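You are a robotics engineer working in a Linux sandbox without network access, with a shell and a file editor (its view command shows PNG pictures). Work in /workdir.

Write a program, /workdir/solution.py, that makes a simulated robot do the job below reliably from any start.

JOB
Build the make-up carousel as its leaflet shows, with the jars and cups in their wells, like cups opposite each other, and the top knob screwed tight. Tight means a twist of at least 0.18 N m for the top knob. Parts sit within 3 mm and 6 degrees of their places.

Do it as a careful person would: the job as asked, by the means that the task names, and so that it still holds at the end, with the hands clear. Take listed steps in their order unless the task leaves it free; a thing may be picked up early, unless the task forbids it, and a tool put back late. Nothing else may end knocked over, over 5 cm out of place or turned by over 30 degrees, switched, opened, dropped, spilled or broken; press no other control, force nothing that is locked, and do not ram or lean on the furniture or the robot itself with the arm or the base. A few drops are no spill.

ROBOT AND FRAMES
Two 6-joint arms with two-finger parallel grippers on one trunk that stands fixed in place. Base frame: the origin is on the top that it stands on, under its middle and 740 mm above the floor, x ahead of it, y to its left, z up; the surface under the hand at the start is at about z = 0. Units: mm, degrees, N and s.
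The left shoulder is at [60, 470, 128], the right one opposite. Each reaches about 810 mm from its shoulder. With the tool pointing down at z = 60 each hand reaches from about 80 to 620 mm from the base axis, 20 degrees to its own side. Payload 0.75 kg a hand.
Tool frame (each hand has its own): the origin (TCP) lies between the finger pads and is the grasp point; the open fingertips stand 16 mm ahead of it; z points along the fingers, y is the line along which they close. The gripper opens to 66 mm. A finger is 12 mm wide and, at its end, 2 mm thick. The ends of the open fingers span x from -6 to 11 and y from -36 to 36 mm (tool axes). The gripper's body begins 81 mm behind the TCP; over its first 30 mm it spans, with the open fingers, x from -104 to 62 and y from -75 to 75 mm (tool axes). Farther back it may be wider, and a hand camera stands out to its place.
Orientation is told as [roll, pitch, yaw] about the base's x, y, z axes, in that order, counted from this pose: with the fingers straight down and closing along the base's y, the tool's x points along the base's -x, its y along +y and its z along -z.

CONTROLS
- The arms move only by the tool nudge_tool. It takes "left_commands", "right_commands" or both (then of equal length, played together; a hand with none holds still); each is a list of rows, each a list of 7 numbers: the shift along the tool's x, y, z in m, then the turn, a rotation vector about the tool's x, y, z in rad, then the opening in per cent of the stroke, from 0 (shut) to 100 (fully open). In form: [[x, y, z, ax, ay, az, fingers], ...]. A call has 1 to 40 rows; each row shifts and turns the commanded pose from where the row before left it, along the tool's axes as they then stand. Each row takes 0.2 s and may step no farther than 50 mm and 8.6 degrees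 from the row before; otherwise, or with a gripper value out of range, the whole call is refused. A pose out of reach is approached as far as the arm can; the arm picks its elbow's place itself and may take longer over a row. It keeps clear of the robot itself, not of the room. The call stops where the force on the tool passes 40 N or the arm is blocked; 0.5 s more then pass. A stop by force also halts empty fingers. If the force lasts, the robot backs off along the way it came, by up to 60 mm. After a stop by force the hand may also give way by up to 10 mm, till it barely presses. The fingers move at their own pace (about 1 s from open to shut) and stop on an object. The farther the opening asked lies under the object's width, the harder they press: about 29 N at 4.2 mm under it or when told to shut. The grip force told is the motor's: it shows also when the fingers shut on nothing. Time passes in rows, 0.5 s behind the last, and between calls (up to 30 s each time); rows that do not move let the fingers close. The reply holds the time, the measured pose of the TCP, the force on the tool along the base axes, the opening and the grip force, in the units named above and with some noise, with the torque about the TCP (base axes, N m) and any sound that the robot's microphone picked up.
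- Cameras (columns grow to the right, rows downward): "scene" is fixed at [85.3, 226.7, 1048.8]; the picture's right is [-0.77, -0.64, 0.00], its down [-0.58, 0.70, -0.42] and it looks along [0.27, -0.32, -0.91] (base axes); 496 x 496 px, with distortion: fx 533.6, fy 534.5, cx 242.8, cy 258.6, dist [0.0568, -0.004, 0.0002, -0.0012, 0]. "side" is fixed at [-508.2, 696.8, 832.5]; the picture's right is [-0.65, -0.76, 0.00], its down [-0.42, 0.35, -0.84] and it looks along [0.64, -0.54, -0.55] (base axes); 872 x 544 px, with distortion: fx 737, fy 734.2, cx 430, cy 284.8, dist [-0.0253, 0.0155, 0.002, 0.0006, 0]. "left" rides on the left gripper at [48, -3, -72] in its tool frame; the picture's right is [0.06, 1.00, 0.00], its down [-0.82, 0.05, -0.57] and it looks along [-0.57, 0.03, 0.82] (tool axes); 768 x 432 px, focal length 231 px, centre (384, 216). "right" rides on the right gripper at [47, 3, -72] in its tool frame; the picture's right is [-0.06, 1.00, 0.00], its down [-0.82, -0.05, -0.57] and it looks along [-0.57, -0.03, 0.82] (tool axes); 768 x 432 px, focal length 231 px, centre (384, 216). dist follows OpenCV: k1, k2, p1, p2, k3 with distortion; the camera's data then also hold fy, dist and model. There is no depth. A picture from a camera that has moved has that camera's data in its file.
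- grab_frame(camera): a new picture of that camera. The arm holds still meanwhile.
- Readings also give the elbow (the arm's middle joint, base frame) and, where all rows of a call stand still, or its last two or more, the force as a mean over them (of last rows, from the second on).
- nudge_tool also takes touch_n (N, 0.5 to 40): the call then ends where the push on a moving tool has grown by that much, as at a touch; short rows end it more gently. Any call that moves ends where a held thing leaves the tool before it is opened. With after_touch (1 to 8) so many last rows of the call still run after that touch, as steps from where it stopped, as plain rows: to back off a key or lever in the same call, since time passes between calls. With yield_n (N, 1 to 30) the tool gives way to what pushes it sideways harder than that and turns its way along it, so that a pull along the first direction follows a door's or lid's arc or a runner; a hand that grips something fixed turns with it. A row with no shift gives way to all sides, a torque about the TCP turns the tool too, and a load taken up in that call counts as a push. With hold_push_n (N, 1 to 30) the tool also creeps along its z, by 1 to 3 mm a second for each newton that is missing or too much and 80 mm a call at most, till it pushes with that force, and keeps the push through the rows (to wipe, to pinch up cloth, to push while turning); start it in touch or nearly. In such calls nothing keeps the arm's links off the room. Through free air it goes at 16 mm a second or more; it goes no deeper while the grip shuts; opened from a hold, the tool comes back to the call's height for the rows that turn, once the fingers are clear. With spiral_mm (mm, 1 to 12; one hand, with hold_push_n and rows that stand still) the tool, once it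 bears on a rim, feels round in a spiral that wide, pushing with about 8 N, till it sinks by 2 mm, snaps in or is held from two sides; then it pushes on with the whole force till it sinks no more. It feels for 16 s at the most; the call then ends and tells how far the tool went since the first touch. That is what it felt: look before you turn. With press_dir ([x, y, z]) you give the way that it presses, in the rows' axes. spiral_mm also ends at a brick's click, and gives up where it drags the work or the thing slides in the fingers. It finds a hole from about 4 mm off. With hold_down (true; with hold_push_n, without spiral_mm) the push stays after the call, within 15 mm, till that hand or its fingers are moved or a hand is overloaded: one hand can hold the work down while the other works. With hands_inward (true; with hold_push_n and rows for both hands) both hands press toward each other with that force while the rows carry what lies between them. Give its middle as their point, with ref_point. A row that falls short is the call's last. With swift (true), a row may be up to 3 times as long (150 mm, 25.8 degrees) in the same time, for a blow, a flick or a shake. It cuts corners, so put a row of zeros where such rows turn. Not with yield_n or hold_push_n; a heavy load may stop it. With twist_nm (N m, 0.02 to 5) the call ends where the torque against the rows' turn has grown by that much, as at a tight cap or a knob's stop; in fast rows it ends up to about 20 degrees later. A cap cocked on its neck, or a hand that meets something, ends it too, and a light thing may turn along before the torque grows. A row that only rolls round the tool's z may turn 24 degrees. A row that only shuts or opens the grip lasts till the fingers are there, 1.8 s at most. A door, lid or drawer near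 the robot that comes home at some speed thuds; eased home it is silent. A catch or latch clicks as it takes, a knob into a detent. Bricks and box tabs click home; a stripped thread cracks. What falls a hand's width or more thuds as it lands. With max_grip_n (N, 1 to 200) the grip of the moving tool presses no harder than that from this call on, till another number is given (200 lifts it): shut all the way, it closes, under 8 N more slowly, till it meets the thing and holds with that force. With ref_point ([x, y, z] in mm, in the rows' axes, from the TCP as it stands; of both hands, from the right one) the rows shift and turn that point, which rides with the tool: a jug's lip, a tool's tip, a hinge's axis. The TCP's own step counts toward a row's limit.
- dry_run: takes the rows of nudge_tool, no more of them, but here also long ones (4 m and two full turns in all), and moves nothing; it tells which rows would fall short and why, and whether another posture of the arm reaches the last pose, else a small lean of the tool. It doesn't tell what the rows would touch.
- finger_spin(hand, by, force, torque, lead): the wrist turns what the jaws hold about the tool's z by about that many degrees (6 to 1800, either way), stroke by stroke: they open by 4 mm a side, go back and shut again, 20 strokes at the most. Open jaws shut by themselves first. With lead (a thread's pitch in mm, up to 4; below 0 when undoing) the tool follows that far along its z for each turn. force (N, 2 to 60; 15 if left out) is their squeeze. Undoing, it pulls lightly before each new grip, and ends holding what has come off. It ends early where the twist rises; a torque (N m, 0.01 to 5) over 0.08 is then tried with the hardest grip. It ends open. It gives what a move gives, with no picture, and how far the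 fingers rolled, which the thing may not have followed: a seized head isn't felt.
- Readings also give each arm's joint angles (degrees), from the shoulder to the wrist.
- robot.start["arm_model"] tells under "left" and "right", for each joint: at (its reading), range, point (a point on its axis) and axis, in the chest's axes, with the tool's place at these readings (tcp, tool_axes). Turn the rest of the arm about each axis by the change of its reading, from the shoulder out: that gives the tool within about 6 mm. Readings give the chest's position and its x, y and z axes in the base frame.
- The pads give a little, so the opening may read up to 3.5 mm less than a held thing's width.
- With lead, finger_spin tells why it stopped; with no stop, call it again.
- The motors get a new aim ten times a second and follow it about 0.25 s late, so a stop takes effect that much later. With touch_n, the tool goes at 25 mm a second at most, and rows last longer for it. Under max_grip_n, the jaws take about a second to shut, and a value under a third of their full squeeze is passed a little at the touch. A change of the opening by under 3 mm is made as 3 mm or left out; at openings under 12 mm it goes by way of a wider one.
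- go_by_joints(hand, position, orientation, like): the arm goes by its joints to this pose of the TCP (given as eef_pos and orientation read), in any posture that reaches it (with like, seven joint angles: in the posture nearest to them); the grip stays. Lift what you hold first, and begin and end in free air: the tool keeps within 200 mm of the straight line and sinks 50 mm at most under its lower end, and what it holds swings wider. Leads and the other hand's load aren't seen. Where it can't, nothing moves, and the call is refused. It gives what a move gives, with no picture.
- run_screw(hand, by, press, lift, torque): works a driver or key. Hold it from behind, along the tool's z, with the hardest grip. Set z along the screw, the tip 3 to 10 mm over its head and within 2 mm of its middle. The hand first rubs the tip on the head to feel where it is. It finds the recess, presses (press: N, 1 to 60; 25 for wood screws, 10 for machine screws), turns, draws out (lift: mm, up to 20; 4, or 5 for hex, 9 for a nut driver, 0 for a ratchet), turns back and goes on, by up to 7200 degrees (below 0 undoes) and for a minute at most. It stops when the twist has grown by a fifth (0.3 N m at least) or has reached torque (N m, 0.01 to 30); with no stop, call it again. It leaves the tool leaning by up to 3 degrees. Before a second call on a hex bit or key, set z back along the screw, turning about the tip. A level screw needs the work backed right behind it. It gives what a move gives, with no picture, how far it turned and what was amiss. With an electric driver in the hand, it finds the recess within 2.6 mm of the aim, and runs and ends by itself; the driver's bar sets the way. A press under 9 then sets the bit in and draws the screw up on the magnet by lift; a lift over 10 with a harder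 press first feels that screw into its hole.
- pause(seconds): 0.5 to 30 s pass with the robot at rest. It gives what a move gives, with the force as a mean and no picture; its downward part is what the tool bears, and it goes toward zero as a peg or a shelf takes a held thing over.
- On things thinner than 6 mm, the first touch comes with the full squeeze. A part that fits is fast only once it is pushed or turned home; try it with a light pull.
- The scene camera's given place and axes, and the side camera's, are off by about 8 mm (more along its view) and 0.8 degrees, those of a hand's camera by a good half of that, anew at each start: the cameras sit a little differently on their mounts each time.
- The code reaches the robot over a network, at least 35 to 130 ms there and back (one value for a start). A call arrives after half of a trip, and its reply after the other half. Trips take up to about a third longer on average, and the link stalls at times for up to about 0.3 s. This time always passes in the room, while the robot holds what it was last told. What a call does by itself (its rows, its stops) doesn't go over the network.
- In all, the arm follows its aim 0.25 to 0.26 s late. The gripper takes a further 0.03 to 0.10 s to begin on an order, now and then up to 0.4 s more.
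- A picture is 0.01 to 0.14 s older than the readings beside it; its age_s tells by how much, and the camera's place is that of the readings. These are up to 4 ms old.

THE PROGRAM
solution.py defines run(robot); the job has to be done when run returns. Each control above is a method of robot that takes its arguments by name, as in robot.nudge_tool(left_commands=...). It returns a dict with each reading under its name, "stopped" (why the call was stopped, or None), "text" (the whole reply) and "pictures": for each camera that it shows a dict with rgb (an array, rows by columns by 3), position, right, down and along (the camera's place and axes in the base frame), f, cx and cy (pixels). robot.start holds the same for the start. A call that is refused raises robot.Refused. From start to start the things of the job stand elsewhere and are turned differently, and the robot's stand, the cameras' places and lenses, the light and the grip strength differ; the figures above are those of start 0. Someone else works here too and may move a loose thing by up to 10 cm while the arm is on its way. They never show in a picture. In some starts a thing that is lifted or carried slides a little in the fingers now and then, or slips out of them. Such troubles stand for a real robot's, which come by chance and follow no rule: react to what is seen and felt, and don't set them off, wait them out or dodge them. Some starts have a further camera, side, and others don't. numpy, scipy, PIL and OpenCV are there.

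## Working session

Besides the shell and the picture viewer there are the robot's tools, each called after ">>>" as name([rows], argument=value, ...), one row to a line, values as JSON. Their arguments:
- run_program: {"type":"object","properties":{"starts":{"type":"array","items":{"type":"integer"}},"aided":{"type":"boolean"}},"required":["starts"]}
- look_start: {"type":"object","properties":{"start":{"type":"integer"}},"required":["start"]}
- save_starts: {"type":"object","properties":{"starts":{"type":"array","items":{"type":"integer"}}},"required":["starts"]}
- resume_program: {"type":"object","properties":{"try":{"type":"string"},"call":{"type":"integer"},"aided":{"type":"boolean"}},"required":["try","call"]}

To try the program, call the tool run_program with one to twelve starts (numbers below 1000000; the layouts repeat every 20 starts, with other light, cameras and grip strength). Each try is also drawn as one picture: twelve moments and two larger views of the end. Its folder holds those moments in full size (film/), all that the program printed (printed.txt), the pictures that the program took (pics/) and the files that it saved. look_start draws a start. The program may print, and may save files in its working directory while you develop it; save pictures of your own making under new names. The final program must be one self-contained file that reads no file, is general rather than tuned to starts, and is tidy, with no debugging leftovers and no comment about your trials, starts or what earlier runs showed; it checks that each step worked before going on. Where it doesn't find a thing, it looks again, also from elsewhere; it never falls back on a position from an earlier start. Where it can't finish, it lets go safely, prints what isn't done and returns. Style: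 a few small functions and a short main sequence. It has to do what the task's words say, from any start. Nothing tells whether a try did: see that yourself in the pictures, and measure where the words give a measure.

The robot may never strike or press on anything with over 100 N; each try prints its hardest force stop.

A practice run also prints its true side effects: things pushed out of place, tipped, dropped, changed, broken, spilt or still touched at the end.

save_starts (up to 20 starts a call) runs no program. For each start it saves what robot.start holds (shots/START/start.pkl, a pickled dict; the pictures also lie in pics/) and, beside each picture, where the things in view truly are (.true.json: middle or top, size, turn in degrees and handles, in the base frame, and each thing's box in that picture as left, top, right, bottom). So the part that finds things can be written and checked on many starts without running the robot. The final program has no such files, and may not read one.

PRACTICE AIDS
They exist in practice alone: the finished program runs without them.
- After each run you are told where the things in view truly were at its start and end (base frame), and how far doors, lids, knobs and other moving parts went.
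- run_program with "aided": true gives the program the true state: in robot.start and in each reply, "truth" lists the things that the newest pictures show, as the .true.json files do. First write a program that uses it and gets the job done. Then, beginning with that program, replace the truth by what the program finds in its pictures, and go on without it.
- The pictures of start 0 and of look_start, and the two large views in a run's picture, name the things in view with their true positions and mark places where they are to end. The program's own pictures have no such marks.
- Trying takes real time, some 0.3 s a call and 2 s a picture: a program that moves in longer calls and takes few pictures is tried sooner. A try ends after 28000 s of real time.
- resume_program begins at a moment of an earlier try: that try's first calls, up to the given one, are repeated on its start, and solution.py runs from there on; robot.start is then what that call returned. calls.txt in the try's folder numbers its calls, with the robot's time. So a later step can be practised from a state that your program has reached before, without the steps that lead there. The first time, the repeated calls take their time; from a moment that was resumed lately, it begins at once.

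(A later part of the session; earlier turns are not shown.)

```bash
cd /workdir/dev; wc -l src/*.py dbg.py; cat src/a_geom.py src/b_arm.py
```

```text
   70 src/a_geom.py
  179 src/b_arm.py
   99 src/c_view.py
  151 src/c_wparts.py
   40 src/d_cal.py
   82 src/e_plan.py
  114 src/f_find.py
  144 src/g_bench.py
  133 src/h_handle.py
  258 src/i_job.py
  145 dbg.py
 1415 total
"""Builds the make-up carousel with two arms and their hand cameras. Units: mm, degrees, N."""
import itertools
import warnings

import cv2
import numpy as np
from scipy.ndimage import maximum_filter, maximum_filter1d
from scipy.signal import fftconvolve
from scipy.spatial import KDTree
from scipy.spatial.transform import Rotation

inv, norm = np.linalg.inv, np.linalg.norm


class Trouble(Exception):
    """A step did not work out."""


# ---------------------------------------------------------------- poses (4 x 4 matrices)

def frame(place=(0, 0, 0), turn=(0, 0, 0), axes=None):
    """A pose at a place, turned by a rotation vector or so as to have the given axes."""
    pose = np.eye(4)
    turn = np.radians(np.array(turn, float)) if axes is None else Rotation.from_matrix(np.transpose(axes)).as_rotvec()
    pose[:3, :3], pose[:3, 3] = cv2.Rodrigues(turn)[0], place
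    return pose


def spin(angle):
    return frame(turn=(0, 0, angle))


def raised(pose, height):
    return frame((0, 0, height)) @ pose


def nudged(pose, step):
    """The pose shifted and turned about its own origin, along the base's axes."""
    return frame(pose[:3, 3] + step[:3], step[3:]) @ frame(-pose[:3, 3]) @ pose


def gap(goal, pose):
    """The step that nudges the pose onto the goal."""
    turn = Rotation.from_matrix(goal[:3, :3] @ pose[:3, :3].T).as_rotvec(degrees=True)
    return np.r_[goal[:3, 3] - pose[:3, 3], turn]


def carried(pose, points):
    return np.asarray(points, float) @ pose[:3, :3].T + pose[:3, 3]


def bearing(vector):
    return np.degrees(np.arctan2(vector[1], vector[0]))


def wrapped(angle, period=360):
    return (angle + period / 2) % period - period / 2


def tilt(pose):
    return np.degrees(np.arccos(np.clip(pose[2, 2], -1, 1)))


DOWN = frame(turn=(0, 180, 0))


def pointing(place, yaw, lean=0):
    """A tool pose: its camera looks toward the bearing yaw, and the fingers lean that way."""
    return frame(place, (0, 0, yaw)) @ frame(turn=(0, -lean, 0)) @ DOWN



# ---------------------------------------------------------------- an arm

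JOINTS = [0, 1, 3, 4, 5, 6]
STIFFNESS = np.radians([43, 265, 227, 78, 37, 10])      # N m a degree
FRICTION = np.array([.1, .15, .38, .15, .18, .16])      # degrees by which an unloaded joint trails
# What is learnt of an arm: joint offsets (6), the pose of its base (6) and that of its camera (6).
ERROR_SPREAD = np.array([1, .6, .6, 2.5, 2.5, 2.5, 4, 4, 2, .4, .4, .1, 4, 4, 8, .4, .4, .4])


class Arm:
    def __init__(self, robot, side):
        self.robot, self.side = robot, side
        start, model = robot.start, robot.start['arm_model'][side]
        chest = frame(start['chest position'], axes=start['chest axes'])
        self.zero = np.array(model['at'])[JOINTS]
        self.limits = np.array(model['range'])[JOINTS].T + [[4], [-4]]
        self.limits[1, 4] -= 9      # a wrist bent to its limit is not where it reads
        self.limits[0, 1] = -26     # the elbow stays over the robot's own stand, off any wall
        self.pivots = carried(chest, np.array(model['point'])[JOINTS])
        self.axes = np.array(model['axis'])[JOINTS] @ chest[:3, :3].T
        self.axes /= norm(self.axes, axis=1, keepdims=True)
        self.tool = chest @ frame(model['tcp'], axes=model['tool_axes'])
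        self.errors, self.bias, self.opening = np.zeros(len(ERROR_SPREAD)), np.zeros(6), 66
        self.white = np.zeros(2)        # its camera's colour cast
        self.press = 0                  # the force with which it is to bear down
        self.part = self.held = None    # what it holds, and that part's pose in the tool's frame
        self.read(start)
        self.mount = inv(self.reading) @ camera_pose(start['pictures'][side])
        self.synchronise()

    def chain(self, q):
        """The tool's pose, its Jacobian (per degree) and the joints' places at these joint angles."""
        pose, axes, pivots = np.eye(4), np.zeros((6, 3)), np.zeros((6, 3))
        for j, angle in enumerate(q - self.zero):
            axes[j], pivots[j] = pose[:3, :3] @ self.axes[j], carried(pose, self.pivots[j])
            link = frame(turn=self.axes[j] * angle)
            link[:3, 3] = self.pivots[j] - link[:3, :3] @ self.pivots[j]
            pose = pose @ link
        pose = pose @ self.tool
        return pose, np.vstack([np.radians(np.cross(axes, pose[:3, 3] - pivots).T), axes.T]), pivots

    def true_pose(self, q, errors=None):
        """Where the tool really is when the motors read q."""
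        errors = self.errors if errors is None else errors
        return frame(self.pivots[0] + errors[6:9], errors[9:12]) @ frame(-self.pivots[0]) @ self.chain(q + errors[:6])[0]

    def camera(self, q, errors=None):
        errors = self.errors if errors is None else errors
        return self.true_pose(q, errors) @ self.mount @ frame(errors[12:15], errors[15:])

    def nearest(self, goal, q=None):
        """The joint angles that bring the tool nearest to the goal; its place counts before its direction."""
        if q is None:
            waist = bearing(goal[:3, 3] - self.pivots[0]) - bearing(self.pivots[4] - self.pivots[0])
            q = np.array([self.zero[0] + wrapped(waist) * self.axes[0, 2], 10, 70, 0, 90, 0])
            pose, jacobian, _ = self.chain(q)
            q[5] = gap(goal, pose)[3:] @ jacobian[3:, 5]
        weight = np.array([1, 1, 1, .4, .4, .4])
        for _ in range(15):
            error, jacobian = gap(goal, self.true_pose(q)) * weight, self.chain(q)[1] * weight[:, None]
            for _ in range(2):
                step = np.linalg.solve(jacobian.T @ jacobian + .002 * np.eye(6), jacobian.T @ error)
                jacobian *= (q != np.where(step > 0, self.limits[1], self.limits[0]))
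            if abs(step).max() < .005:
                break
            q = np.clip(q + step * min(1, 25 / abs(step).max()), *self.limits)
        return q

    def solve(self, goal, q=None):
        """The joint angles that put the tool at the goal, or None."""
        q = self.nearest(goal, q)
        return q if norm(gap(goal, self.true_pose(q))) < .3 else None

    def read(self, reply):
        self.reply, self.width = reply, reply[self.side + '_grip_width']
        turn = Rotation.from_euler('xyz', reply[self.side + '_orientation'], degrees=True)
        self.reading = frame(reply[self.side + '_eef_pos'], turn.as_rotvec(degrees=True)) @ DOWN
        coarse = np.array(reply[self.side + '_joint angles'])[JOINTS]
        pose, jacobian, _ = self.chain(coarse)
        self.q = coarse + np.linalg.lstsq(jacobian, gap(self.reading, pose), rcond=.005)[0]

    @property
    def pose(self):
        return self.true_pose(self.q)

    def slack(self, q):
        """The command that holds the joints at q, and how far it may stray before they move."""
        pose, jacobian, pivots = self.chain(q)
        tcp, shoulder, elbow, wrist = pose[:3, 3], pivots[1], pivots[2], pivots[4]
        sink = np.c_[jacobian[4], -jacobian[3], np.zeros(6)] / 1000
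        weights = ((8, (shoulder + elbow) / 2, 1), (5.5, (elbow + wrist) / 2, 2),
                   (6.2, .55 * wrist + .45 * tcp, 5), ((self.part.weight if self.part else 0) - self.press, tcp, 5))
        sag = sum(w * ((at - pivots) * sink).sum(1) * (np.arange(6) <= last) for w, at, last in weights) / STIFFNESS
        return q - sag - self.bias, FRICTION + abs(sag) * [0, .5, 0, 0, 0, 0]

    def synchronise(self, aim=None):
        """Makes the commanded pose a known one: at the start, after a stop, and when many rows have added up."""
        self.aim = self.chain(self.slack(self.q)[0])[0] if aim is None else aim
        angles = Rotation.from_matrix((self.aim @ DOWN)[:3, :3]).as_euler('xyz', degrees=True)
        self.read(self.robot.go_by_joints(hand=self.side, position=self.aim[:3, 3].tolist(), orientation=angles.tolist(),
                                          like=self.reply[self.side + '_joint angles']))

    def play(self, commands, **options):
        """Sends joint commands, one a row."""
        rows = []
        for q in commands:
            aim = self.chain(q)[0]
            step = gap(inv(self.aim) @ aim, np.eye(4))
            rows.append([*(step[:3] / 1000).tolist(), *np.radians(step[3:]).tolist(), float(min(self.opening / .66, 100))])
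            self.aim = aim
        for first in range(0, len(rows), 40):
            self.read(self.robot.nudge_tool(**{self.side + '_commands': rows[first:first + 40]}, **options))
            if self.reply['stopped']:
                reason = self.reply['stopped']
                self.synchronise()
                raise Trouble(f'the {self.side} arm was stopped: {reason}')

    def line(self, goal, pace):
        """Postures, a pace apart, that take the tool in a straight line to the goal."""
        end, origin = self.nearest(goal), self.pose[:3, 3]
        count = int(max(norm(goal[:3, 3] - origin) / pace, abs(end - self.q).max() / 8)) + 1
        postures = []
        for share in np.arange(1, count + 1) / count:
            blend = self.q + share * (end - self.q)
            way = self.true_pose(blend)
            way[:3, 3] = origin + share * (goal[:3, 3] - origin)
            postures.append(self.nearest(way, blend))
        return postures

    def follow(self, postures, dwell=3):
        """Goes through the postures, leading each joint by its friction."""
        commands = []
        for first, last in zip([self.q] + postures, postures):
            step = gap(self.chain(last)[0], self.chain(first)[0])
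            count = int(max(norm(step[:3]) / 33, norm(step[3:]) / 6, abs(last - first).max() / 9)) + 1
            for q in np.linspace(first, last, count + 1)[1:]:
                middle, band = self.slack(q)
                commands.append(middle + band * np.clip((last - first) / .1, -1, 1))
        self.play(commands + commands[-1:] * dwell + [middle])

    def move(self, goal, pace=30):
        self.follow(self.line(goal, pace))

    def arrive(self, goal):
        """Ends a free move at the goal, and learns from it how far the joints rest off their aim."""
        self.synchronise(self.aim)
        self.move(goal, 20)
        self.bias += .25 * np.clip(self.q - self.nearest(goal), -.4, .4)

    def settle(self, goal, within):
        """Goes to the goal, then shakes waist and wrist free of their friction till the load is right over its place."""
        self.move(goal, 6)
        point, free = self.held if self.part else frame(PAD), [0, 4]
        aim, trim = self.nearest(goal), 0
        for attempt in range(6):
            miss = (goal @ point - self.pose @ point)[:2, 3]
            if norm(miss) < within:
                break
            levers = [(self.true_pose(self.q + change) @ point - self.pose @ point)[:2, 3] for change in np.eye(6)[free]]
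            step = np.linalg.solve(np.transpose(levers), miss)
            trim += .35 * step * (attempt > 0)
            aim[free] = self.q[free] + step + trim
            middle, band = self.slack(aim)
            swing = np.zeros(6)
            swing[free] = band[free] * np.sign(step)
            self.play([middle + swing * size for size in (4, -3.2, 2.5, -2, 1.6, -1.3, 1, 0)])

    def grip(self, opening, force=200):
        """Sets the fingers to an opening in mm, pressing no harder than the force."""
        self.opening = opening
        self.play([self.slack(self.q)[0]] * 7, max_grip_n=force)

    def grips(self, part):
        return -2.6 < self.width - part.width < 1.5

    def look(self):
        return View(self, self.robot.grab_frame(camera=self.side)['pictures'][self.side])
```

```bash
cd /workdir/dev; cat src/c_view.py src/c_wparts.py
```

```text
# ---------------------------------------------------------------- pictures and outlines

# A finger's hull: tool x, distance out from its pad, tool z.
FINGER = np.array([(9, 0, 16), (-2, 0, 16), (9, 3, 16), (18, 12, -32), (26, 10, -50), (27, 50, -50), (-14, 0, -90), (-14, 50, -90)])


def camera_pose(picture):
    return frame(picture['position'], axes=[picture[axis] for axis in ('right', 'down', 'along')])


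class View:
    """A picture of a hand's camera, with that camera's true pose."""

    def __init__(self, arm, picture):
        self.arm, self.q, self.width = arm, arm.q, arm.width
        self.rgb = picture['rgb'].astype(np.float32)
        self.focal, self.middle = picture['f'], np.array([picture['cx'], picture['cy']]) - .5
        self.place()

    def place(self):
        self.pose, tool = self.arm.camera(self.q), self.arm.true_pose(self.q)
        self.free = np.pad(np.ones(np.array(self.rgb.shape[:2]) - 8, np.uint8), 4)
        for side in (1, -1):
            self.cover(carried(tool, (FINGER + [0, self.width / 2, 0]) * [1, side, 1]))

    def cover(self, points):
        """Leaves out the part of the picture that these points span."""
        hull = cv2.convexHull(self.project(points).astype(np.int32))
        cv2.fillConvexPoly(self.free, hull, 0)
        cv2.polylines(self.free, [hull], True, 0, 8)

    def project(self, points):
        local = carried(inv(self.pose), points)
        return np.clip(local[..., :2] / np.maximum(local[..., 2:], 1) * self.focal + self.middle, -9e3, 9e3)

    def sample(self, pixels, image=None, method=cv2.INTER_CUBIC):
        grid = pixels.reshape(len(pixels), -1, 2).astype(np.float32)
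        values = cv2.remap(self.rgb if image is None else image, grid, None, method)
        return values.reshape(*pixels.shape[:-1], -1)

    def shows(self, pixels):
        return self.sample(pixels, self.free, cv2.INTER_NEAREST)[..., 0] > 0

    def edges(self, part, pose, reach):
        """For each point of the part's outline: how it moves with the pose, how far off an edge is, and how strong."""
        outline = part.outline(carried(inv(pose), self.pose[:3, 3]))
        points = carried(pose, outline[:, :3])
        pixels = self.project(points)
        along = self.project(carried(pose, outline[:, :3] + .2 * outline[:, 3:6])) - pixels
        along /= norm(along, axis=1, keepdims=True) + 1e-9
        across = along[:, ::-1] * [-1, 1]
        steps = np.arange(-reach - 1, reach + 1.1, .5)
        line = pixels[:, None] + steps[:, None] * across[:, None]
        colours = sum(self.sample(line + k * along[:, None]) for k in (-1, 0, 1)) / 3
        change, steps = colours[:, 2:] - colours[:, :-2], steps[2:-2]
        sign = outline[:, 6:7]
        slope = np.where(sign == 0, np.sqrt((change ** 2).mean(2)), np.maximum(change.mean(2) * sign, 0))
        before, here, after = slope[:, :-2], slope[:, 1:-1], slope[:, 2:]
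        peaks = here * (here >= before) * (here > after) * np.exp(-.5 * (steps / reach) ** 2)
        best = np.arange(len(outline)), peaks.argmax(1)
        shift = steps[best[1]] + .25 * (before - after)[best] / np.minimum((before - 2 * here + after)[best], -1e-6)
        strength = here[best] * (peaks[best] > 0) / (colours.mean((1, 2)) + 30)
        local = carried(inv(self.pose), points)
        depth = np.maximum(local[:, 2:], 1)
        pull = np.c_[across, -(across * local[:, :2] / depth).sum(1)] * self.focal / depth @ self.pose[:3, :3].T
        jacobian = np.c_[pull, np.radians(np.cross(points - pose[:3, 3], pull))]
        return jacobian, shift, np.where(self.shows(pixels), strength, np.nan)

    def tints(self, points):
        """Log red and log blue over green at those of the points that show."""
        pixels = self.project(points)
        shade = np.log(self.sample(pixels).clip(0) + 5)[self.shows(pixels)]
        return shade[:, ::2] - shade[:, 1:2] - self.arm.white


class Fit:
    """Moves a part's outline, by about the spread at most, onto the edges in the views.
    seen is the share of it that is in view, and support the share of that which lies on edges."""

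    def __init__(self, views, part, guess, spread, reaches=(8, 5, 3, 2, 1.5)):
        self.view, self.part, self.pose = views[0], part, guess
        prior = np.diag(1 / np.array(spread, float) ** 2)
        for reach in reaches:
            jacobian, shift, strength = map(np.concatenate, zip(*(view.edges(part, self.pose, reach) for view in views)))
            step, strayed, clear = np.zeros(6), gap(self.pose, guess), strength > .03
            for scale in np.maximum([reach, reach / 2, reach / 4, reach / 5], .35):
                weight = clear / (1 + ((shift - jacobian @ step) / scale) ** 2) / max(1, reach / 2) ** 2
                self.information = jacobian.T @ (jacobian * weight[:, None])
                step = np.linalg.solve(self.information + prior, jacobian.T @ (weight * shift) - prior @ strayed)
            self.pose = nudged(self.pose, step)
        seen = np.isfinite(strength)
        self.seen, self.support = seen.mean(), (clear & (abs(shift - jacobian @ step) < .8)).sum() / max(seen.sum(), 1)


def best_fit(views, part, guess, spread, around=3):
    """The best of the fits from the guess and from places around it."""
    shifts = around * np.array([(0, 0, 0), (1, 0, 0), (-1, 0, 0), (0, 1, 0), (0, -1, 0)])
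    return max((Fit(views, part, guess @ frame(shift), spread, (6, 4, 3, 2, 1.5)) for shift in shifts), key=lambda fit: fit.support)

# ---------------------------------------------------------------- the parts (origin: middle of the underside)

WHITE, GREY, BRASS, PINK, TEAL, PURPLE = (0, 0), (0, .06), (.15, -.35), (.35, .12), (-.53, .03), (.23, .44)
LEANS = (0, -12, 12, -24, 24)
PAD = np.array([3, 0, 9])       # the point between the fingertips that meets a part's axis


def arc(radius, height, sign, centre=(0, 0), count=40, middle=0, half=np.pi):
    """Outline rows: point, tangent and contrast (1: brighter outside, -1: brighter inside, 0: either)."""
    angle = middle + half * ((np.arange(count) + .5) / count * 2 - 1)
    cos, sin, one = np.cos(angle), np.sin(angle), np.ones(count)
    return np.c_[centre[0] + radius * cos, centre[1] + radius * sin, height * one, -sin, cos, 0 * one, sign * one]


def segment(first, last, count):
    first, last = np.array(first, float), np.array(last, float)
    share = (np.arange(count)[:, None] + .5) / count
    return np.c_[first + share * (last - first), np.tile((last - first) / norm(last - first), (count, 1)), np.zeros(count)]


class Part:
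    """A round part. It is taken across its width, at the height grip, with the fingers at one of the leans."""
    spins = turns = range(0, 360, 20)       # the turns that make no difference to the hand, and to the part's seat

    def __init__(self, name, count, tint, radius, height, grip, bands=(), circles=(), leans=LEANS, squeeze=200, weight=.2):
        self.name, self.count, self.tint = name, count, tint
        self.radius, self.height, self.width, self.grip = radius, height, 2 * radius, grip
        self.bands, self.circles = bands, list(circles)     # heights of the edges round its side; edges on its top
        self.leans, self.squeeze, self.weight = leans, squeeze, weight

    def grasps(self, leans):
        """Poses of the tool in the part's frame."""
        return [pointing((0, 0, self.grip + min(abs(lean), 24) / 12), 0, lean) @ frame(-PAD) for lean in leans]

    def outline(self, eye):
        """The edges that show from the eye, a point in the part's own frame."""
        toward = np.arctan2(eye[1], eye[0])
        half = np.arccos(min(1, self.radius / norm(eye[:2])))
        low, high = self.bands[0], self.bands[-1]
        edges = self.circles * int(eye[2] > self.height)
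        for height in self.bands:
            if height == high < eye[2] or height == low > eye[2]:
                edges.append(arc(self.radius, height, 0, count=48))
            elif half > .5:
                edges.append(arc(self.radius, height, 0, count=16, middle=toward, half=half))
        if half > .5:
            for x, y in arc(self.radius, 0, 0, count=2, middle=toward, half=2 * half)[:, :2]:
                edges.append(segment((x, y, low), (x, y, high), int((high - low) / 3)))
        return np.vstack(edges)

    def surface(self):
        return np.vstack([arc(self.radius, z, 0, count=16)[:, :3] for z in np.linspace(0, self.height, 4)])

    def core(self):
        """Points that show the part's tint from any side."""
        return arc(.65 * self.radius, self.height - 3, 0, count=12)[:, :3]

    def lying(self):
        """Its pose on its side on the origin, with its top toward x."""
        return frame((0, 0, self.radius), (0, 90, 0)) @ frame((0, 0, -self.height / 2))

    def stances(self, fallen):
        """Poses in which it may rest on the origin: upright, or else askew on an edge, on its side, upside down."""
        if not fallen:
            return [np.eye(4)]
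        middle = frame((0, 0, -self.height / 2))
        askew = [spin(turn) @ frame((0, 0, self.height / 2 + 4), (0, 18, 0)) @ middle for turn in range(0, 360, 90)]
        lying = [spin(turn) @ self.lying() for turn in range(0, 360, 15)]
        return askew + lying * (self.height > self.radius) + [frame((0, 0, self.height), (0, 180, 0))] * (self.height > 20)


class Disc(Part):
    """A wide, white part with a stem in its middle, by which it is taken."""

    def __init__(self, name, radius, height, stem, grip, circles, weight):
        super().__init__(name, 1, WHITE, radius, height, grip, circles=circles, leans=[0], weight=weight)
        self.width = 2 * stem
        if len(circles) > 1:
            self.turns = range(0, 360, 90)

    def outline(self, eye):
        return np.vstack(self.circles)

    def core(self):
        return arc(.65 * self.radius, 6, 0, count=12)[:, :3]

    def stances(self, fallen):
        return [spin(turn) for turn in range(0, 90 if len(self.circles) > 1 else 1, 10)] * (not fallen)

    def surface(self):
        stem = [arc(self.width / 2, z, 0, count=6)[:, :3] for z in np.linspace(self.height, 20, self.height // 8)]
        return np.vstack(stem + [arc(self.radius, z, 0, count=48)[:, :3] for z in (0, self.circles[0][0, 2])])


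class Divider(Part):
    spins = turns = (0, 180)

    def __init__(self):
        super().__init__('divider', 4, PINK, 36, 40, 31, leans=(-10, 0, 10, 20))
        self.width = 4

    def grasps(self, leans):
        return [frame((10, 0, self.grip), (0, lean, 0)) @ pointing((0, 0, 0), yaw) @ frame(-PAD) for yaw in (0, 180) for lean in leans]

    def outline(self, eye):
        x, y = np.array([self.radius, self.width / 2]) * np.where(eye[:2] < 0, -1, 1)
        top = [(x, y, self.height), (-x, y, self.height), (-x, -y, self.height), (x, -y, self.height)]
        edges = [segment(a, b, 20 if a[1] == b[1] else 6) for a, b in zip(top, top[1:] + top[:1])]
        uprights = [(x, y), (-x, y)] * int(abs(eye[1]) > 15) + [(x, -y)] * int(abs(eye[0]) > 45)
        return np.vstack(edges + [segment((a, b, 14), (a, b, self.height), 10) for a, b in uprights])

    def core(self):
        return segment((-30, 0, 37), (30, 0, 37), 12)[:, :3]

    def stances(self, fallen):
        stance = frame((0, self.height / 2, 2), (90, 0, 0)) if fallen else frame((0, 0, 3))
        return [spin(turn) @ stance for turn in range(0, 180, 10)]

    def surface(self):
        return np.array(list(itertools.product(np.linspace(-36, 36, 9), (-2, 2), (0, 20, 40))))


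def tier(name, radius, height, rim, hub, pitch, well, well_top):
    circles = [arc(radius, rim, -1, count=160), arc(radius - 3.2, rim, 1, count=100),
               arc(hub, height, -1, count=36), arc(4.5, height, 1, count=24)]
    for centre in arc(pitch, 0, 0, count=4)[:, :2]:
        circles += [arc(well, well_top, 1, centre, 32), arc(well + 3, well_top, -1, centre, 32)]
    return Disc(name, radius, height, hub, height - 6, circles, radius / 70)


FOOT = Disc('foot', 70, 166, 4, 120, [arc(70, 11.3, -1, count=160)], 6)
LARGE = tier('large tier', 90, 62, 18.1, 13, 56, 17.1, 9.4)
SMALL = tier('small tier', 68, 42, 11.1, 11, 43, 17.4, 10.3)
RING = Part('bearing ring', 1, GREY, 24, 10, 8.5, (0, 10), [arc(5.3, 10, 0, count=16)])
SLEEVE = Part('spacer sleeve', 1, PINK, 12.5, 16, 10, (0, 16), [arc(4.5, 14.5, 0, count=16)])
COLLAR = Part('collar', 1, BRASS, 12, 9, 8.5, (0, 9), [arc(4.5, 8, 0, count=16)])
KNOB = Part('top knob', 1, BRASS, 15, 24.3, 15, (7, 20.8), [arc(12, 24.3, 0)], leans=[0])
JAR = Part('powder jar', 4, GREY, 16.4, 29, 22, (2, 20, 28.8), squeeze=20)
TALL = Part('tall cup', 2, TEAL, 17, 38, 26, (1.5, 38), [arc(15, 38, 0)], squeeze=15)
LOW = Part('low cup', 2, PURPLE, 17, 26, 19, (1.5, 26), [arc(15, 26, 0)], squeeze=15)
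DIVIDER = Divider()
PARTS = (LARGE, SMALL, FOOT, DIVIDER, RING, TALL, LOW, JAR, KNOB, SLEEVE, COLLAR)


class Thing:
    def __init__(self, part, pose):
        self.part, self.pose = part, pose

    def surface(self):
        return carried(self.pose, self.part.surface())
```

```bash
cd /workdir/dev; cat src/d_cal.py src/e_plan.py src/f_find.py src/g_bench.py
```

```text
# ---------------------------------------------------------------- learning the arms' errors

MAT = 8     # height of the mat that the parts lie on


def upright(pose, height):
    return frame((*pose[:2, 3], height), (0, 0, bearing(pose[:, 0])))


def calibrate(arms, sightings):
    """Fits the arms' errors to sightings (fits) of tiers that stand still on the mat. Gives the typical miss."""
    things = {fit.part: upright(fit.pose, MAT) for fit in sightings}
    size, unsteadiness = len(ERROR_SPREAD), np.diag([.2] * 3 + [.07] * 3) ** 2
    seen = [inv(fit.view.pose) @ fit.pose @ spin(90 * round(bearing((inv(fit.pose) @ things[fit.part])[:, 0]) / 90))
            for fit in sightings]
    prior = np.r_[np.tile(1 / ERROR_SPREAD ** 2, len(arms)), np.full(3 * len(things), 1e-4)]
    for sweep in range(6):
        normal = np.diag(prior)
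        gradient = prior * np.r_[np.ravel([arm.errors for arm in arms]), np.zeros(3 * len(things))]
        for fit, relative in zip(sightings, seen):
            arm, thing = fit.view.arm, len(arms) * size + 3 * list(things).index(fit.part)
            miss, *varied = (gap(arm.camera(fit.view.q, arm.errors + change) @ relative, things[fit.part])
                             for change in .01 * np.eye(size + 1, size, -1))
            jacobian = np.zeros((6, len(prior)))
            jacobian[:, arms.index(arm) * size:][:, :size] = (varied - miss).T / .01
            jacobian[[0, 1, 5], [thing, thing + 1, thing + 2]] = -1
            weight = fit.information @ inv(np.eye(6) + unsteadiness @ fit.information)
            weight /= 1 + (sweep > 1) * (miss @ weight @ miss) / 16
            normal, gradient = normal + jacobian.T @ weight @ jacobian, gradient + jacobian.T @ weight @ miss
        step = -np.linalg.solve(normal, gradient)
        for arm, change in zip(arms, step[:len(arms) * size].reshape(-1, size)):
            arm.errors = arm.errors + change
        for part, (east, north, turn) in zip(list(things), step[len(arms) * size:].reshape(-1, 3)):
            things[part] = nudged(things[part], np.array([east, north, 0, 0, 0, turn]))
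    for fit, relative in zip(sightings, seen):
        fit.view.place()
        fit.pose = fit.view.pose @ relative
    return np.percentile([norm((fit.pose - things[fit.part])[:3, 3]) for fit in sightings], 70)



# ---------------------------------------------------------------- keeping clear of things

# Boxes round the hand, as x, y and z ranges; the fingers' y counts from their pads.
FINGER_BOXES = np.array([[(-8 + end / 4, 14 - end / 4), (0, np.interp(end, [-50, -20, 0, 16], [25, 17, 9, 2])), (end, start)]
                         for start, end in itertools.pairwise([16, 10, 4, -2, -9, -17, -27, -45, -81])])
BODY_BOXES = np.array([[(-37, 30), (-77, 77), (-110, -81)], [(25, 63), (-12, 12), (-95, -72)],
                       [(-116, -37), (-23, 23), (-142, -95)], [(-40, 40), (-40, 40), (-225, -110)]], float)
CRUISE = 45     # the small parts that lie about are no higher


def clearance(tool, opening, obstacles):
    """How far the hand keeps from the obstacles' points; the table counts for all but the fingertips."""
    fingers = FINGER_BOXES + np.array([0, opening / 2, 0])[:, None]
    boxes = np.concatenate([fingers, fingers * [[1], [-1], [1]], BODY_BOXES])
    middle, half = boxes.mean(2), abs(np.diff(boxes)[..., 0]) / 2
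    lowest = (carried(tool, middle)[:, 2] - half @ abs(tool[2, :3]))[middle[:, 2] < 0]
    local = carried(inv(tool), obstacles)
    local = local[(abs(local - [-25, 0, -105]) < [120, 107, 150]).all(1)]
    distance = (abs(local[:, None] - middle) - half).max(2)
    return min(distance.min(initial=30), lowest.min() - MAT + 4)


def headroom(arm, tool, obstacles):
    """How far the hand and what it holds keep from the obstacles and from the table."""
    room = min(tool[2, 3] - 16 - CRUISE, clearance(tool, arm.width if arm.part else 66, obstacles))
    if arm.part:
        pose = tool @ arm.held
        x, y, z = carried(inv(pose), obstacles).T
        distance = np.max([np.hypot(x, y) - arm.part.radius, -z, z - arm.part.height], 0)
        room = min(room, distance.min(), carried(pose, arm.part.surface())[:, 2].min() - CRUISE)
    return room


def safe_height(arm, q, obstacles):
    """The height to which the tool has to rise from this posture to travel freely."""
    pose, rooms = arm.true_pose(q), []
    while not rooms or rooms[-1] < 20 and pose[2, 3] + 10 * len(rooms) < 330:
        q = arm.nearest(raised(pose, 10 * len(rooms)), q)
        rooms.append(headroom(arm, arm.true_pose(q), obstacles))
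    return pose[2, 3] + 10 * np.argmax(np.array(rooms) > max(rooms) - 4)


def travel(arm, goal, obstacles):
    """Takes the tool to the goal: up, over whatever is in the way, and down."""
    postures = [arm.q] + arm.line(raised(goal, 10), 28)
    poses = [arm.true_pose(q) for q in postures]
    heights = maximum_filter1d([safe_height(arm, q, obstacles) for q in postures], 3)
    heights = np.minimum(np.maximum.accumulate(heights), np.maximum.accumulate(heights[::-1])[::-1])
    lifts = heights - [pose[2, 3] for pose in poses]
    way = [(0, lift) for lift in np.arange(25, lifts[0], 25)] + list(enumerate(lifts))
    arm.follow([arm.nearest(raised(poses[i], lift), postures[i]) for i, lift in way], dwell=0)
    arm.arrive(goal)


def ease(arm, tools, opening, obstacles):
    """A score for working the tool through these poses; 0 is ideal."""
    if tilt(tools[0] @ DOWN) > 62 or abs(tools[0][2, 1]) > .4:
        return -np.inf
    postures, room = [None], 12
    for tool in tools:
        room = min(room, clearance(tool, opening, obstacles))
        postures.append(arm.solve(tool, postures[-1]) if room > 1 else None)
        if postures[-1] is None:
            return -np.inf
    q = np.array(postures[1:])
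    strain = np.maximum(0, [q[:, 4].max() - 108, 30 - q[:, 4].min(), 22 - q[:, 2].min(), abs(q[:, 3]).max() - 40,
                            abs(q[:, 5]).max() - 150])
    return 40 / 12 - 40 / room - strain.sum() / 2 - abs(q[0, 5]) / 200 - 30 * abs(tools[0][2, 1])


def best(options):
    """Of options that begin with their score, the best; None if none is possible."""
    return max((option for option in options if option and option[0] > -np.inf), key=lambda option: option[0], default=None)


def block(low, high, step=12):
    """Points on the top and the sides of a box."""
    axes = [np.linspace(a, b, int((b - a) / step) + 2) for a, b in zip(low, high)]
    points = np.array(list(itertools.product(*axes)))
    return points[np.isclose(points, low)[:, :2].any(1) | np.isclose(points, high).any(1)]


# ---------------------------------------------------------------- finding the parts

CELL = 3
SURE = .6       # the share of an outline that has to lie on edges
TABLE = np.stack(np.meshgrid(np.arange(0., 570, CELL), np.arange(-600., 600, CELL), indexing='ij'), -1)


def plan_view(views, height):
    """The table as from straight above, at this height: in each cell the median log colour that the views show."""
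    points, layers = np.dstack([TABLE, height + 0 * TABLE[..., 0]]), []
    for view in views:
        pixels, rays = view.project(points), view.pose[:3, 3] - points
        shown = view.shows(pixels) & (rays[..., 2] > .55 * norm(rays, axis=2))
        shade = np.log(view.sample(pixels, method=cv2.INTER_LINEAR) + 5) - np.insert(view.arm.white, 1, 0)
        layers.append(np.where(shown[..., None], shade, np.nan).astype(np.float32))
    with warnings.catch_warnings(action='ignore'):
        return np.nanmedian(layers, 0)


def edge_field(plan):
    """The plan's edges as complex numbers of twice their angle, near 1 in size where an edge is clear."""
    down, across = np.gradient(plan, axis=(0, 1))
    field = np.nan_to_num(((across - 1j * down) ** 2).mean(2))
    return field / (abs(field) + .002)


def from_above(part, stance):
    """The points and directions of the part's outline, as from high above."""
    outline = part.outline(carried(inv(stance), (1, 0, 900)))
    outline = np.c_[carried(stance, outline[:, :3]), outline[:, 3:6] @ stance[:3, :3].T]
    return outline[abs(outline[:, 5]) < .7]


def matches(field, outline, least):
    """The places on the table where the outline fits the edges, each after its score."""
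    cells = np.round(outline[:, :2] / CELL).astype(int)
    size = abs(cells).max()
    kernel = np.zeros((2 * size + 1, 2 * size + 1), complex)
    np.add.at(kernel, tuple((size - cells).T), np.exp(-2j * np.arctan2(outline[:, 4], outline[:, 3])))
    score = fftconvolve(field, kernel / len(cells), 'same').real
    return [(score[i, j], TABLE[i, j]) for i, j in np.argwhere((score == maximum_filter(score, 7)) & (score > least))]


def sight_tier(view, part):
    """Searches one picture, whose camera need not be known well, for a tier. Gives its fit or None."""
    field, fits = edge_field(cv2.GaussianBlur(plan_view([view], 20), (5, 5), 1.2)), []
    rim = np.vstack([arc(part.radius * size, 0, 0, count=90) for size in (.96, 1, 1.04)])
    for _, place in sorted(matches(field, rim, .25), key=lambda match: -match[0])[:3]:
        spread = [15, 15, 15, 3, 3, 8]
        rough = [Fit([view], part, frame((*place, MAT), (0, 0, turn)), spread, (8, 6, 4, 3)) for turn in range(0, 90, 15)]
        fits.append(Fit([view], part, max(rough, key=lambda fit: fit.support).pose, spread, (4, 3, 2, 1.5)))
    return max((fit for fit in fits if fit.support > .6 and fit.seen > .6), key=lambda fit: fit.support, default=None)


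def find_mat(views):
    """The mat's corners with the lowest and the highest x and y."""
    plan = plan_view(views, MAT)
    bluish = np.uint8(plan[..., 2] - plan[..., 0] > -.1)
    _, labels, sizes, _ = cv2.connectedComponentsWithStats(cv2.morphologyEx(bluish, cv2.MORPH_OPEN, np.ones((3, 3))))
    mat = labels == 1 + sizes[1:, cv2.CC_STAT_AREA].argmax()
    rows, columns = (np.flatnonzero(share > .25 * share.max()) for share in (mat.mean(1), mat.mean(0)))
    return TABLE[rows[0], columns[0]] - CELL / 2, TABLE[rows[-1], columns[-1]] + CELL / 2


def floor_at(mat, places):
    return MAT * ((places > mat[0]) & (places < mat[1])).all(-1)


def examine(views, part, guess):
    """Fits the part in those views of one arm that show that place best. Gives the fit, or None if it is not there."""
    core = carried(guess, part.core())
    views = sorted((view for view in views if view.shows(view.project(core)).mean() > .8),
                   key=lambda view: norm(view.pose[:3, 3] - core[0]))
    views = [view for view in views if view.arm is views[0].arm][:4]
    if not views or norm(np.median(np.vstack([view.tints(core) for view in views]), 0) - part.tint) > .22:
        return None
    spread = [4, 4, 3] + ([1, 1, 5] if tilt(guess) < 1 else [8, 8, 8])
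    fit = Fit(views, part, guess, spread, (5, 3, 1.5))
    if fit.support > SURE / 2:
        fit = best_fit(views, part, guess, spread)
        fit.support = np.mean([Fit([view], part, fit.pose, [1] * 6, (2, 1.5)).support for view in views])
    return fit if fit.support > SURE else None


def locate(views, mat, found):
    """Adds to the things found those parts that they lack and that lie on the table, the upright ones first."""
    fields, found = {}, list(found)

    def taken(pose):
        return any(norm(middle(thing.part, thing.pose)[:2] - pose[:2, 3]) < thing.part.width / 2 + 9 or
                   isinstance(thing.part, Disc) and norm(thing.pose[:2, 3] - pose[:2, 3]) < thing.part.radius for thing in found)

    for fallen, part in itertools.product((False, True), PARTS):
        missing, guesses = part.count - sum(thing.part is part for thing in found), []
        for stance in part.stances(fallen) * (missing > 0):
            outline = from_above(part, stance)
            height = 6 * round(np.median(outline[:, 2]) / 6)
            if height not in fields:
                fields[height] = edge_field(plan_view(views, floor_at(mat, TABLE) + height))
            guesses += [(score, frame((*place, floor_at(mat, place))), stance) for score, place in matches(fields[height], outline, .25)]
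        guesses = sorted((guess for guess in guesses if not taken(guess[1])), key=lambda guess: -guess[0])
        fits = [(examine(views, part, place @ stance), stance) for _, place, stance in guesses[:300]]
        for fit, stance in sorted((entry for entry in fits if entry[0]), key=lambda entry: -entry[0].support):
            if missing and not taken(fit.pose @ frame((0, 0, part.height / 2))):
                floor = MAT * (fit.pose[2, 3] - stance[2, 3] > MAT / 2)
                found.append(Thing(part, fit.pose if fallen else upright(fit.pose, floor + stance[2, 3])))
                missing -= 1
    return found


def middle(part, pose):
    return carried(pose, (0, 0, part.height / 2))


# ---------------------------------------------------------------- the bench

SIDES = {'left': 1, 'right': -1}
HIGH = 215      # at this height the fingers pass over the whole carousel
ROBOT = np.vstack([arc(55 if z < 60 else 35, z, 0, (min(0, 130 - z) / 3, 0), 24) for z in range(10, 500, 20)] +
                  [arc(110 if z < 20 else 72, z, 0, (60, y), 48) for z in range(10, 170, 16) for y in (470, -470)])[:, :3]


def fixtures(mat):
    """Points to keep off: the robot's own feet, the leaflet behind the mat and the box to its left."""
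    (_, right), (back, left) = mat
    leaflet = [(back + 2 + z / 2, y, z) for z in range(0, 290, 15) for y in np.arange(right + 130, left - 130, 15)]
    return np.vstack([ROBOT, leaflet, block((200, left + 22, 0), (550, left + 90, 90))])


class Bench:
    """The arms, and what they know of the table: its mat and fixtures, the loose parts and those built in."""

    def __init__(self, robot):
        self.arms = [Arm(robot, side) for side in SIDES]
        self.mat, self.fixtures, self.loose, self.built = None, ROBOT, [], []

    @property
    def base(self):
        """The uppermost disc of the build."""
        return [thing for thing in self.built if isinstance(thing.part, Disc)][-1]

    def obstacles(self, but=None):
        return np.vstack([self.fixtures] + [thing.surface() for thing in self.loose + self.built if thing is not but])

    def shift(self, pose, things):
        """Notes that the base, and these things with it, have gone to this pose."""
        change = pose @ inv(self.base.pose)
        for thing in things:
            thing.pose = change @ thing.pose

    def upper(self):
        """The base and what stands on it."""
        return self.built[self.built.index(self.base):]

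    def sight_base(self, view):
        """Measures the build's place anew; tells whether the view shows enough of the base, and shows it there."""
        base, *load = self.upper()
        for thing in load:
            view.cover(thing.surface())
        fit = Fit([view], base.part, base.pose, [4, 4, 2, .5, .5, 5])
        view.place()
        if fit.support > .45 and fit.seen > .15:
            self.shift(upright(fit.pose, fit.pose[2, 3]), self.built)
            return True
        return False

    def park(self, arm):
        home = pointing((310, 380 * SIDES[arm.side], HIGH + 20), 0)
        if norm(gap(home, arm.pose)) > 25:
            travel(arm, home, self.obstacles())

    def reach(self, arm, tool):
        """Takes the tool to this pose, with the other arm out of the way."""
        self.park(self.arms[arm is self.arms[0]])
        travel(arm, tool, self.obstacles())

    def spots(self, room):
        """Level places on the table with this much room round them, and how much they have."""
        low, high = self.mat
        places = TABLE[::3, ::3].reshape(-1, 2)
        places = places[(places > [120, low[1]]).all(1) & (places < high).all(1)]
        space = KDTree(self.obstacles()[:, :2]).query(places)[0]
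        level = abs(np.maximum(low - places, places - high).max(1)) > .8 * room
        places, space = places[level & (space > room)], space[level & (space > room)]
        return np.c_[places, floor_at(self.mat, places)], space


def tour(bench, arm, tools):
    """Pictures from these poses, high over the table."""
    bench.reach(arm, tools[0])
    views = [arm.look()]
    for tool in tools[1:]:
        arm.move(tool)
        views.append(arm.look())
    return views


def lookouts(arm, yaw):
    places = (175, 310), (150, 110), (280, 110), (410, 110), (410, 340), (280, 340)
    return [pointing((x, y * SIDES[arm.side], HIGH), yaw) for x, y in places]


def all_round(arm, point):
    """Tool poses, all unlike, from which the camera sees the point."""
    tools = []
    for yaw, lean, roll, height in ((-135, 0, 10, 0), (-80, 20, -15, 0), (-25, -10, 15, 30), (25, 25, -15, 0),
                                    (80, 0, 15, 30), (135, 12, -10, 0)):
        tool = pointing((0, 0, HIGH + height), bearing(point - arm.pivots[0]) + yaw, lean) @ frame(turn=(roll, 0, 0))
        camera = tool @ arm.mount
        ray = camera[:3, :3] @ [0, -.45, 1]
        tool[:2, 3] = (point - camera[:3, 3] - ray * (point[2] - camera[2, 3]) / ray[2])[:2]
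        tools.append(tool)
    return tools


def tiers_in(views):
    return [fit for view in views for part in (LARGE, SMALL) if (fit := sight_tier(view, part))]


def learn(bench, views):
    """Learns from the tiers how arms and cameras really sit, then where the mat, the leaflet and the box are."""
    sightings = tiers_in(views)
    for arm in bench.arms:
        seen = [fit.pose[:3, 3] for fit in sightings if fit.view.arm is arm]
        if not seen:
            raise Trouble(f'the {arm.side} camera finds no tier')
        around = tour(bench, arm, all_round(arm, min(seen, key=lambda place: norm(place - arm.pivots[0]))))
        sightings += tiers_in(around)
        views += around
    miss = calibrate(bench.arms, sightings)
    for arm in bench.arms:
        arm.white += np.median(np.vstack([fit.view.tints(carried(fit.pose, fit.part.core()))
                                          for fit in sightings if fit.view.arm is arm]), 0)
    if miss > 1.5:
        raise Trouble('the pictures of the tiers do not agree')
    for view in views:
        view.place()
    bench.mat = find_mat(views)
    bench.fixtures = fixtures(bench.mat)


def survey(bench, yaws):
    """Finds where all parts are; while some are missing, it looks again with the cameras turned."""
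    found = bench.built
    for yaw in yaws:
        views = [view for arm in bench.arms for view in tour(bench, arm, lookouts(arm, yaw))]
        if bench.mat is None:
            learn(bench, views)
        if bench.built and not any(bench.sight_base(view) for view in views):
            continue
        for view, thing in itertools.product(views, bench.built):
            view.cover(thing.surface())
        found = locate(views, bench.mat, found)
        bench.loose = found[len(bench.built):]
        if len(found) == sum(part.count for part in PARTS):
            break
```

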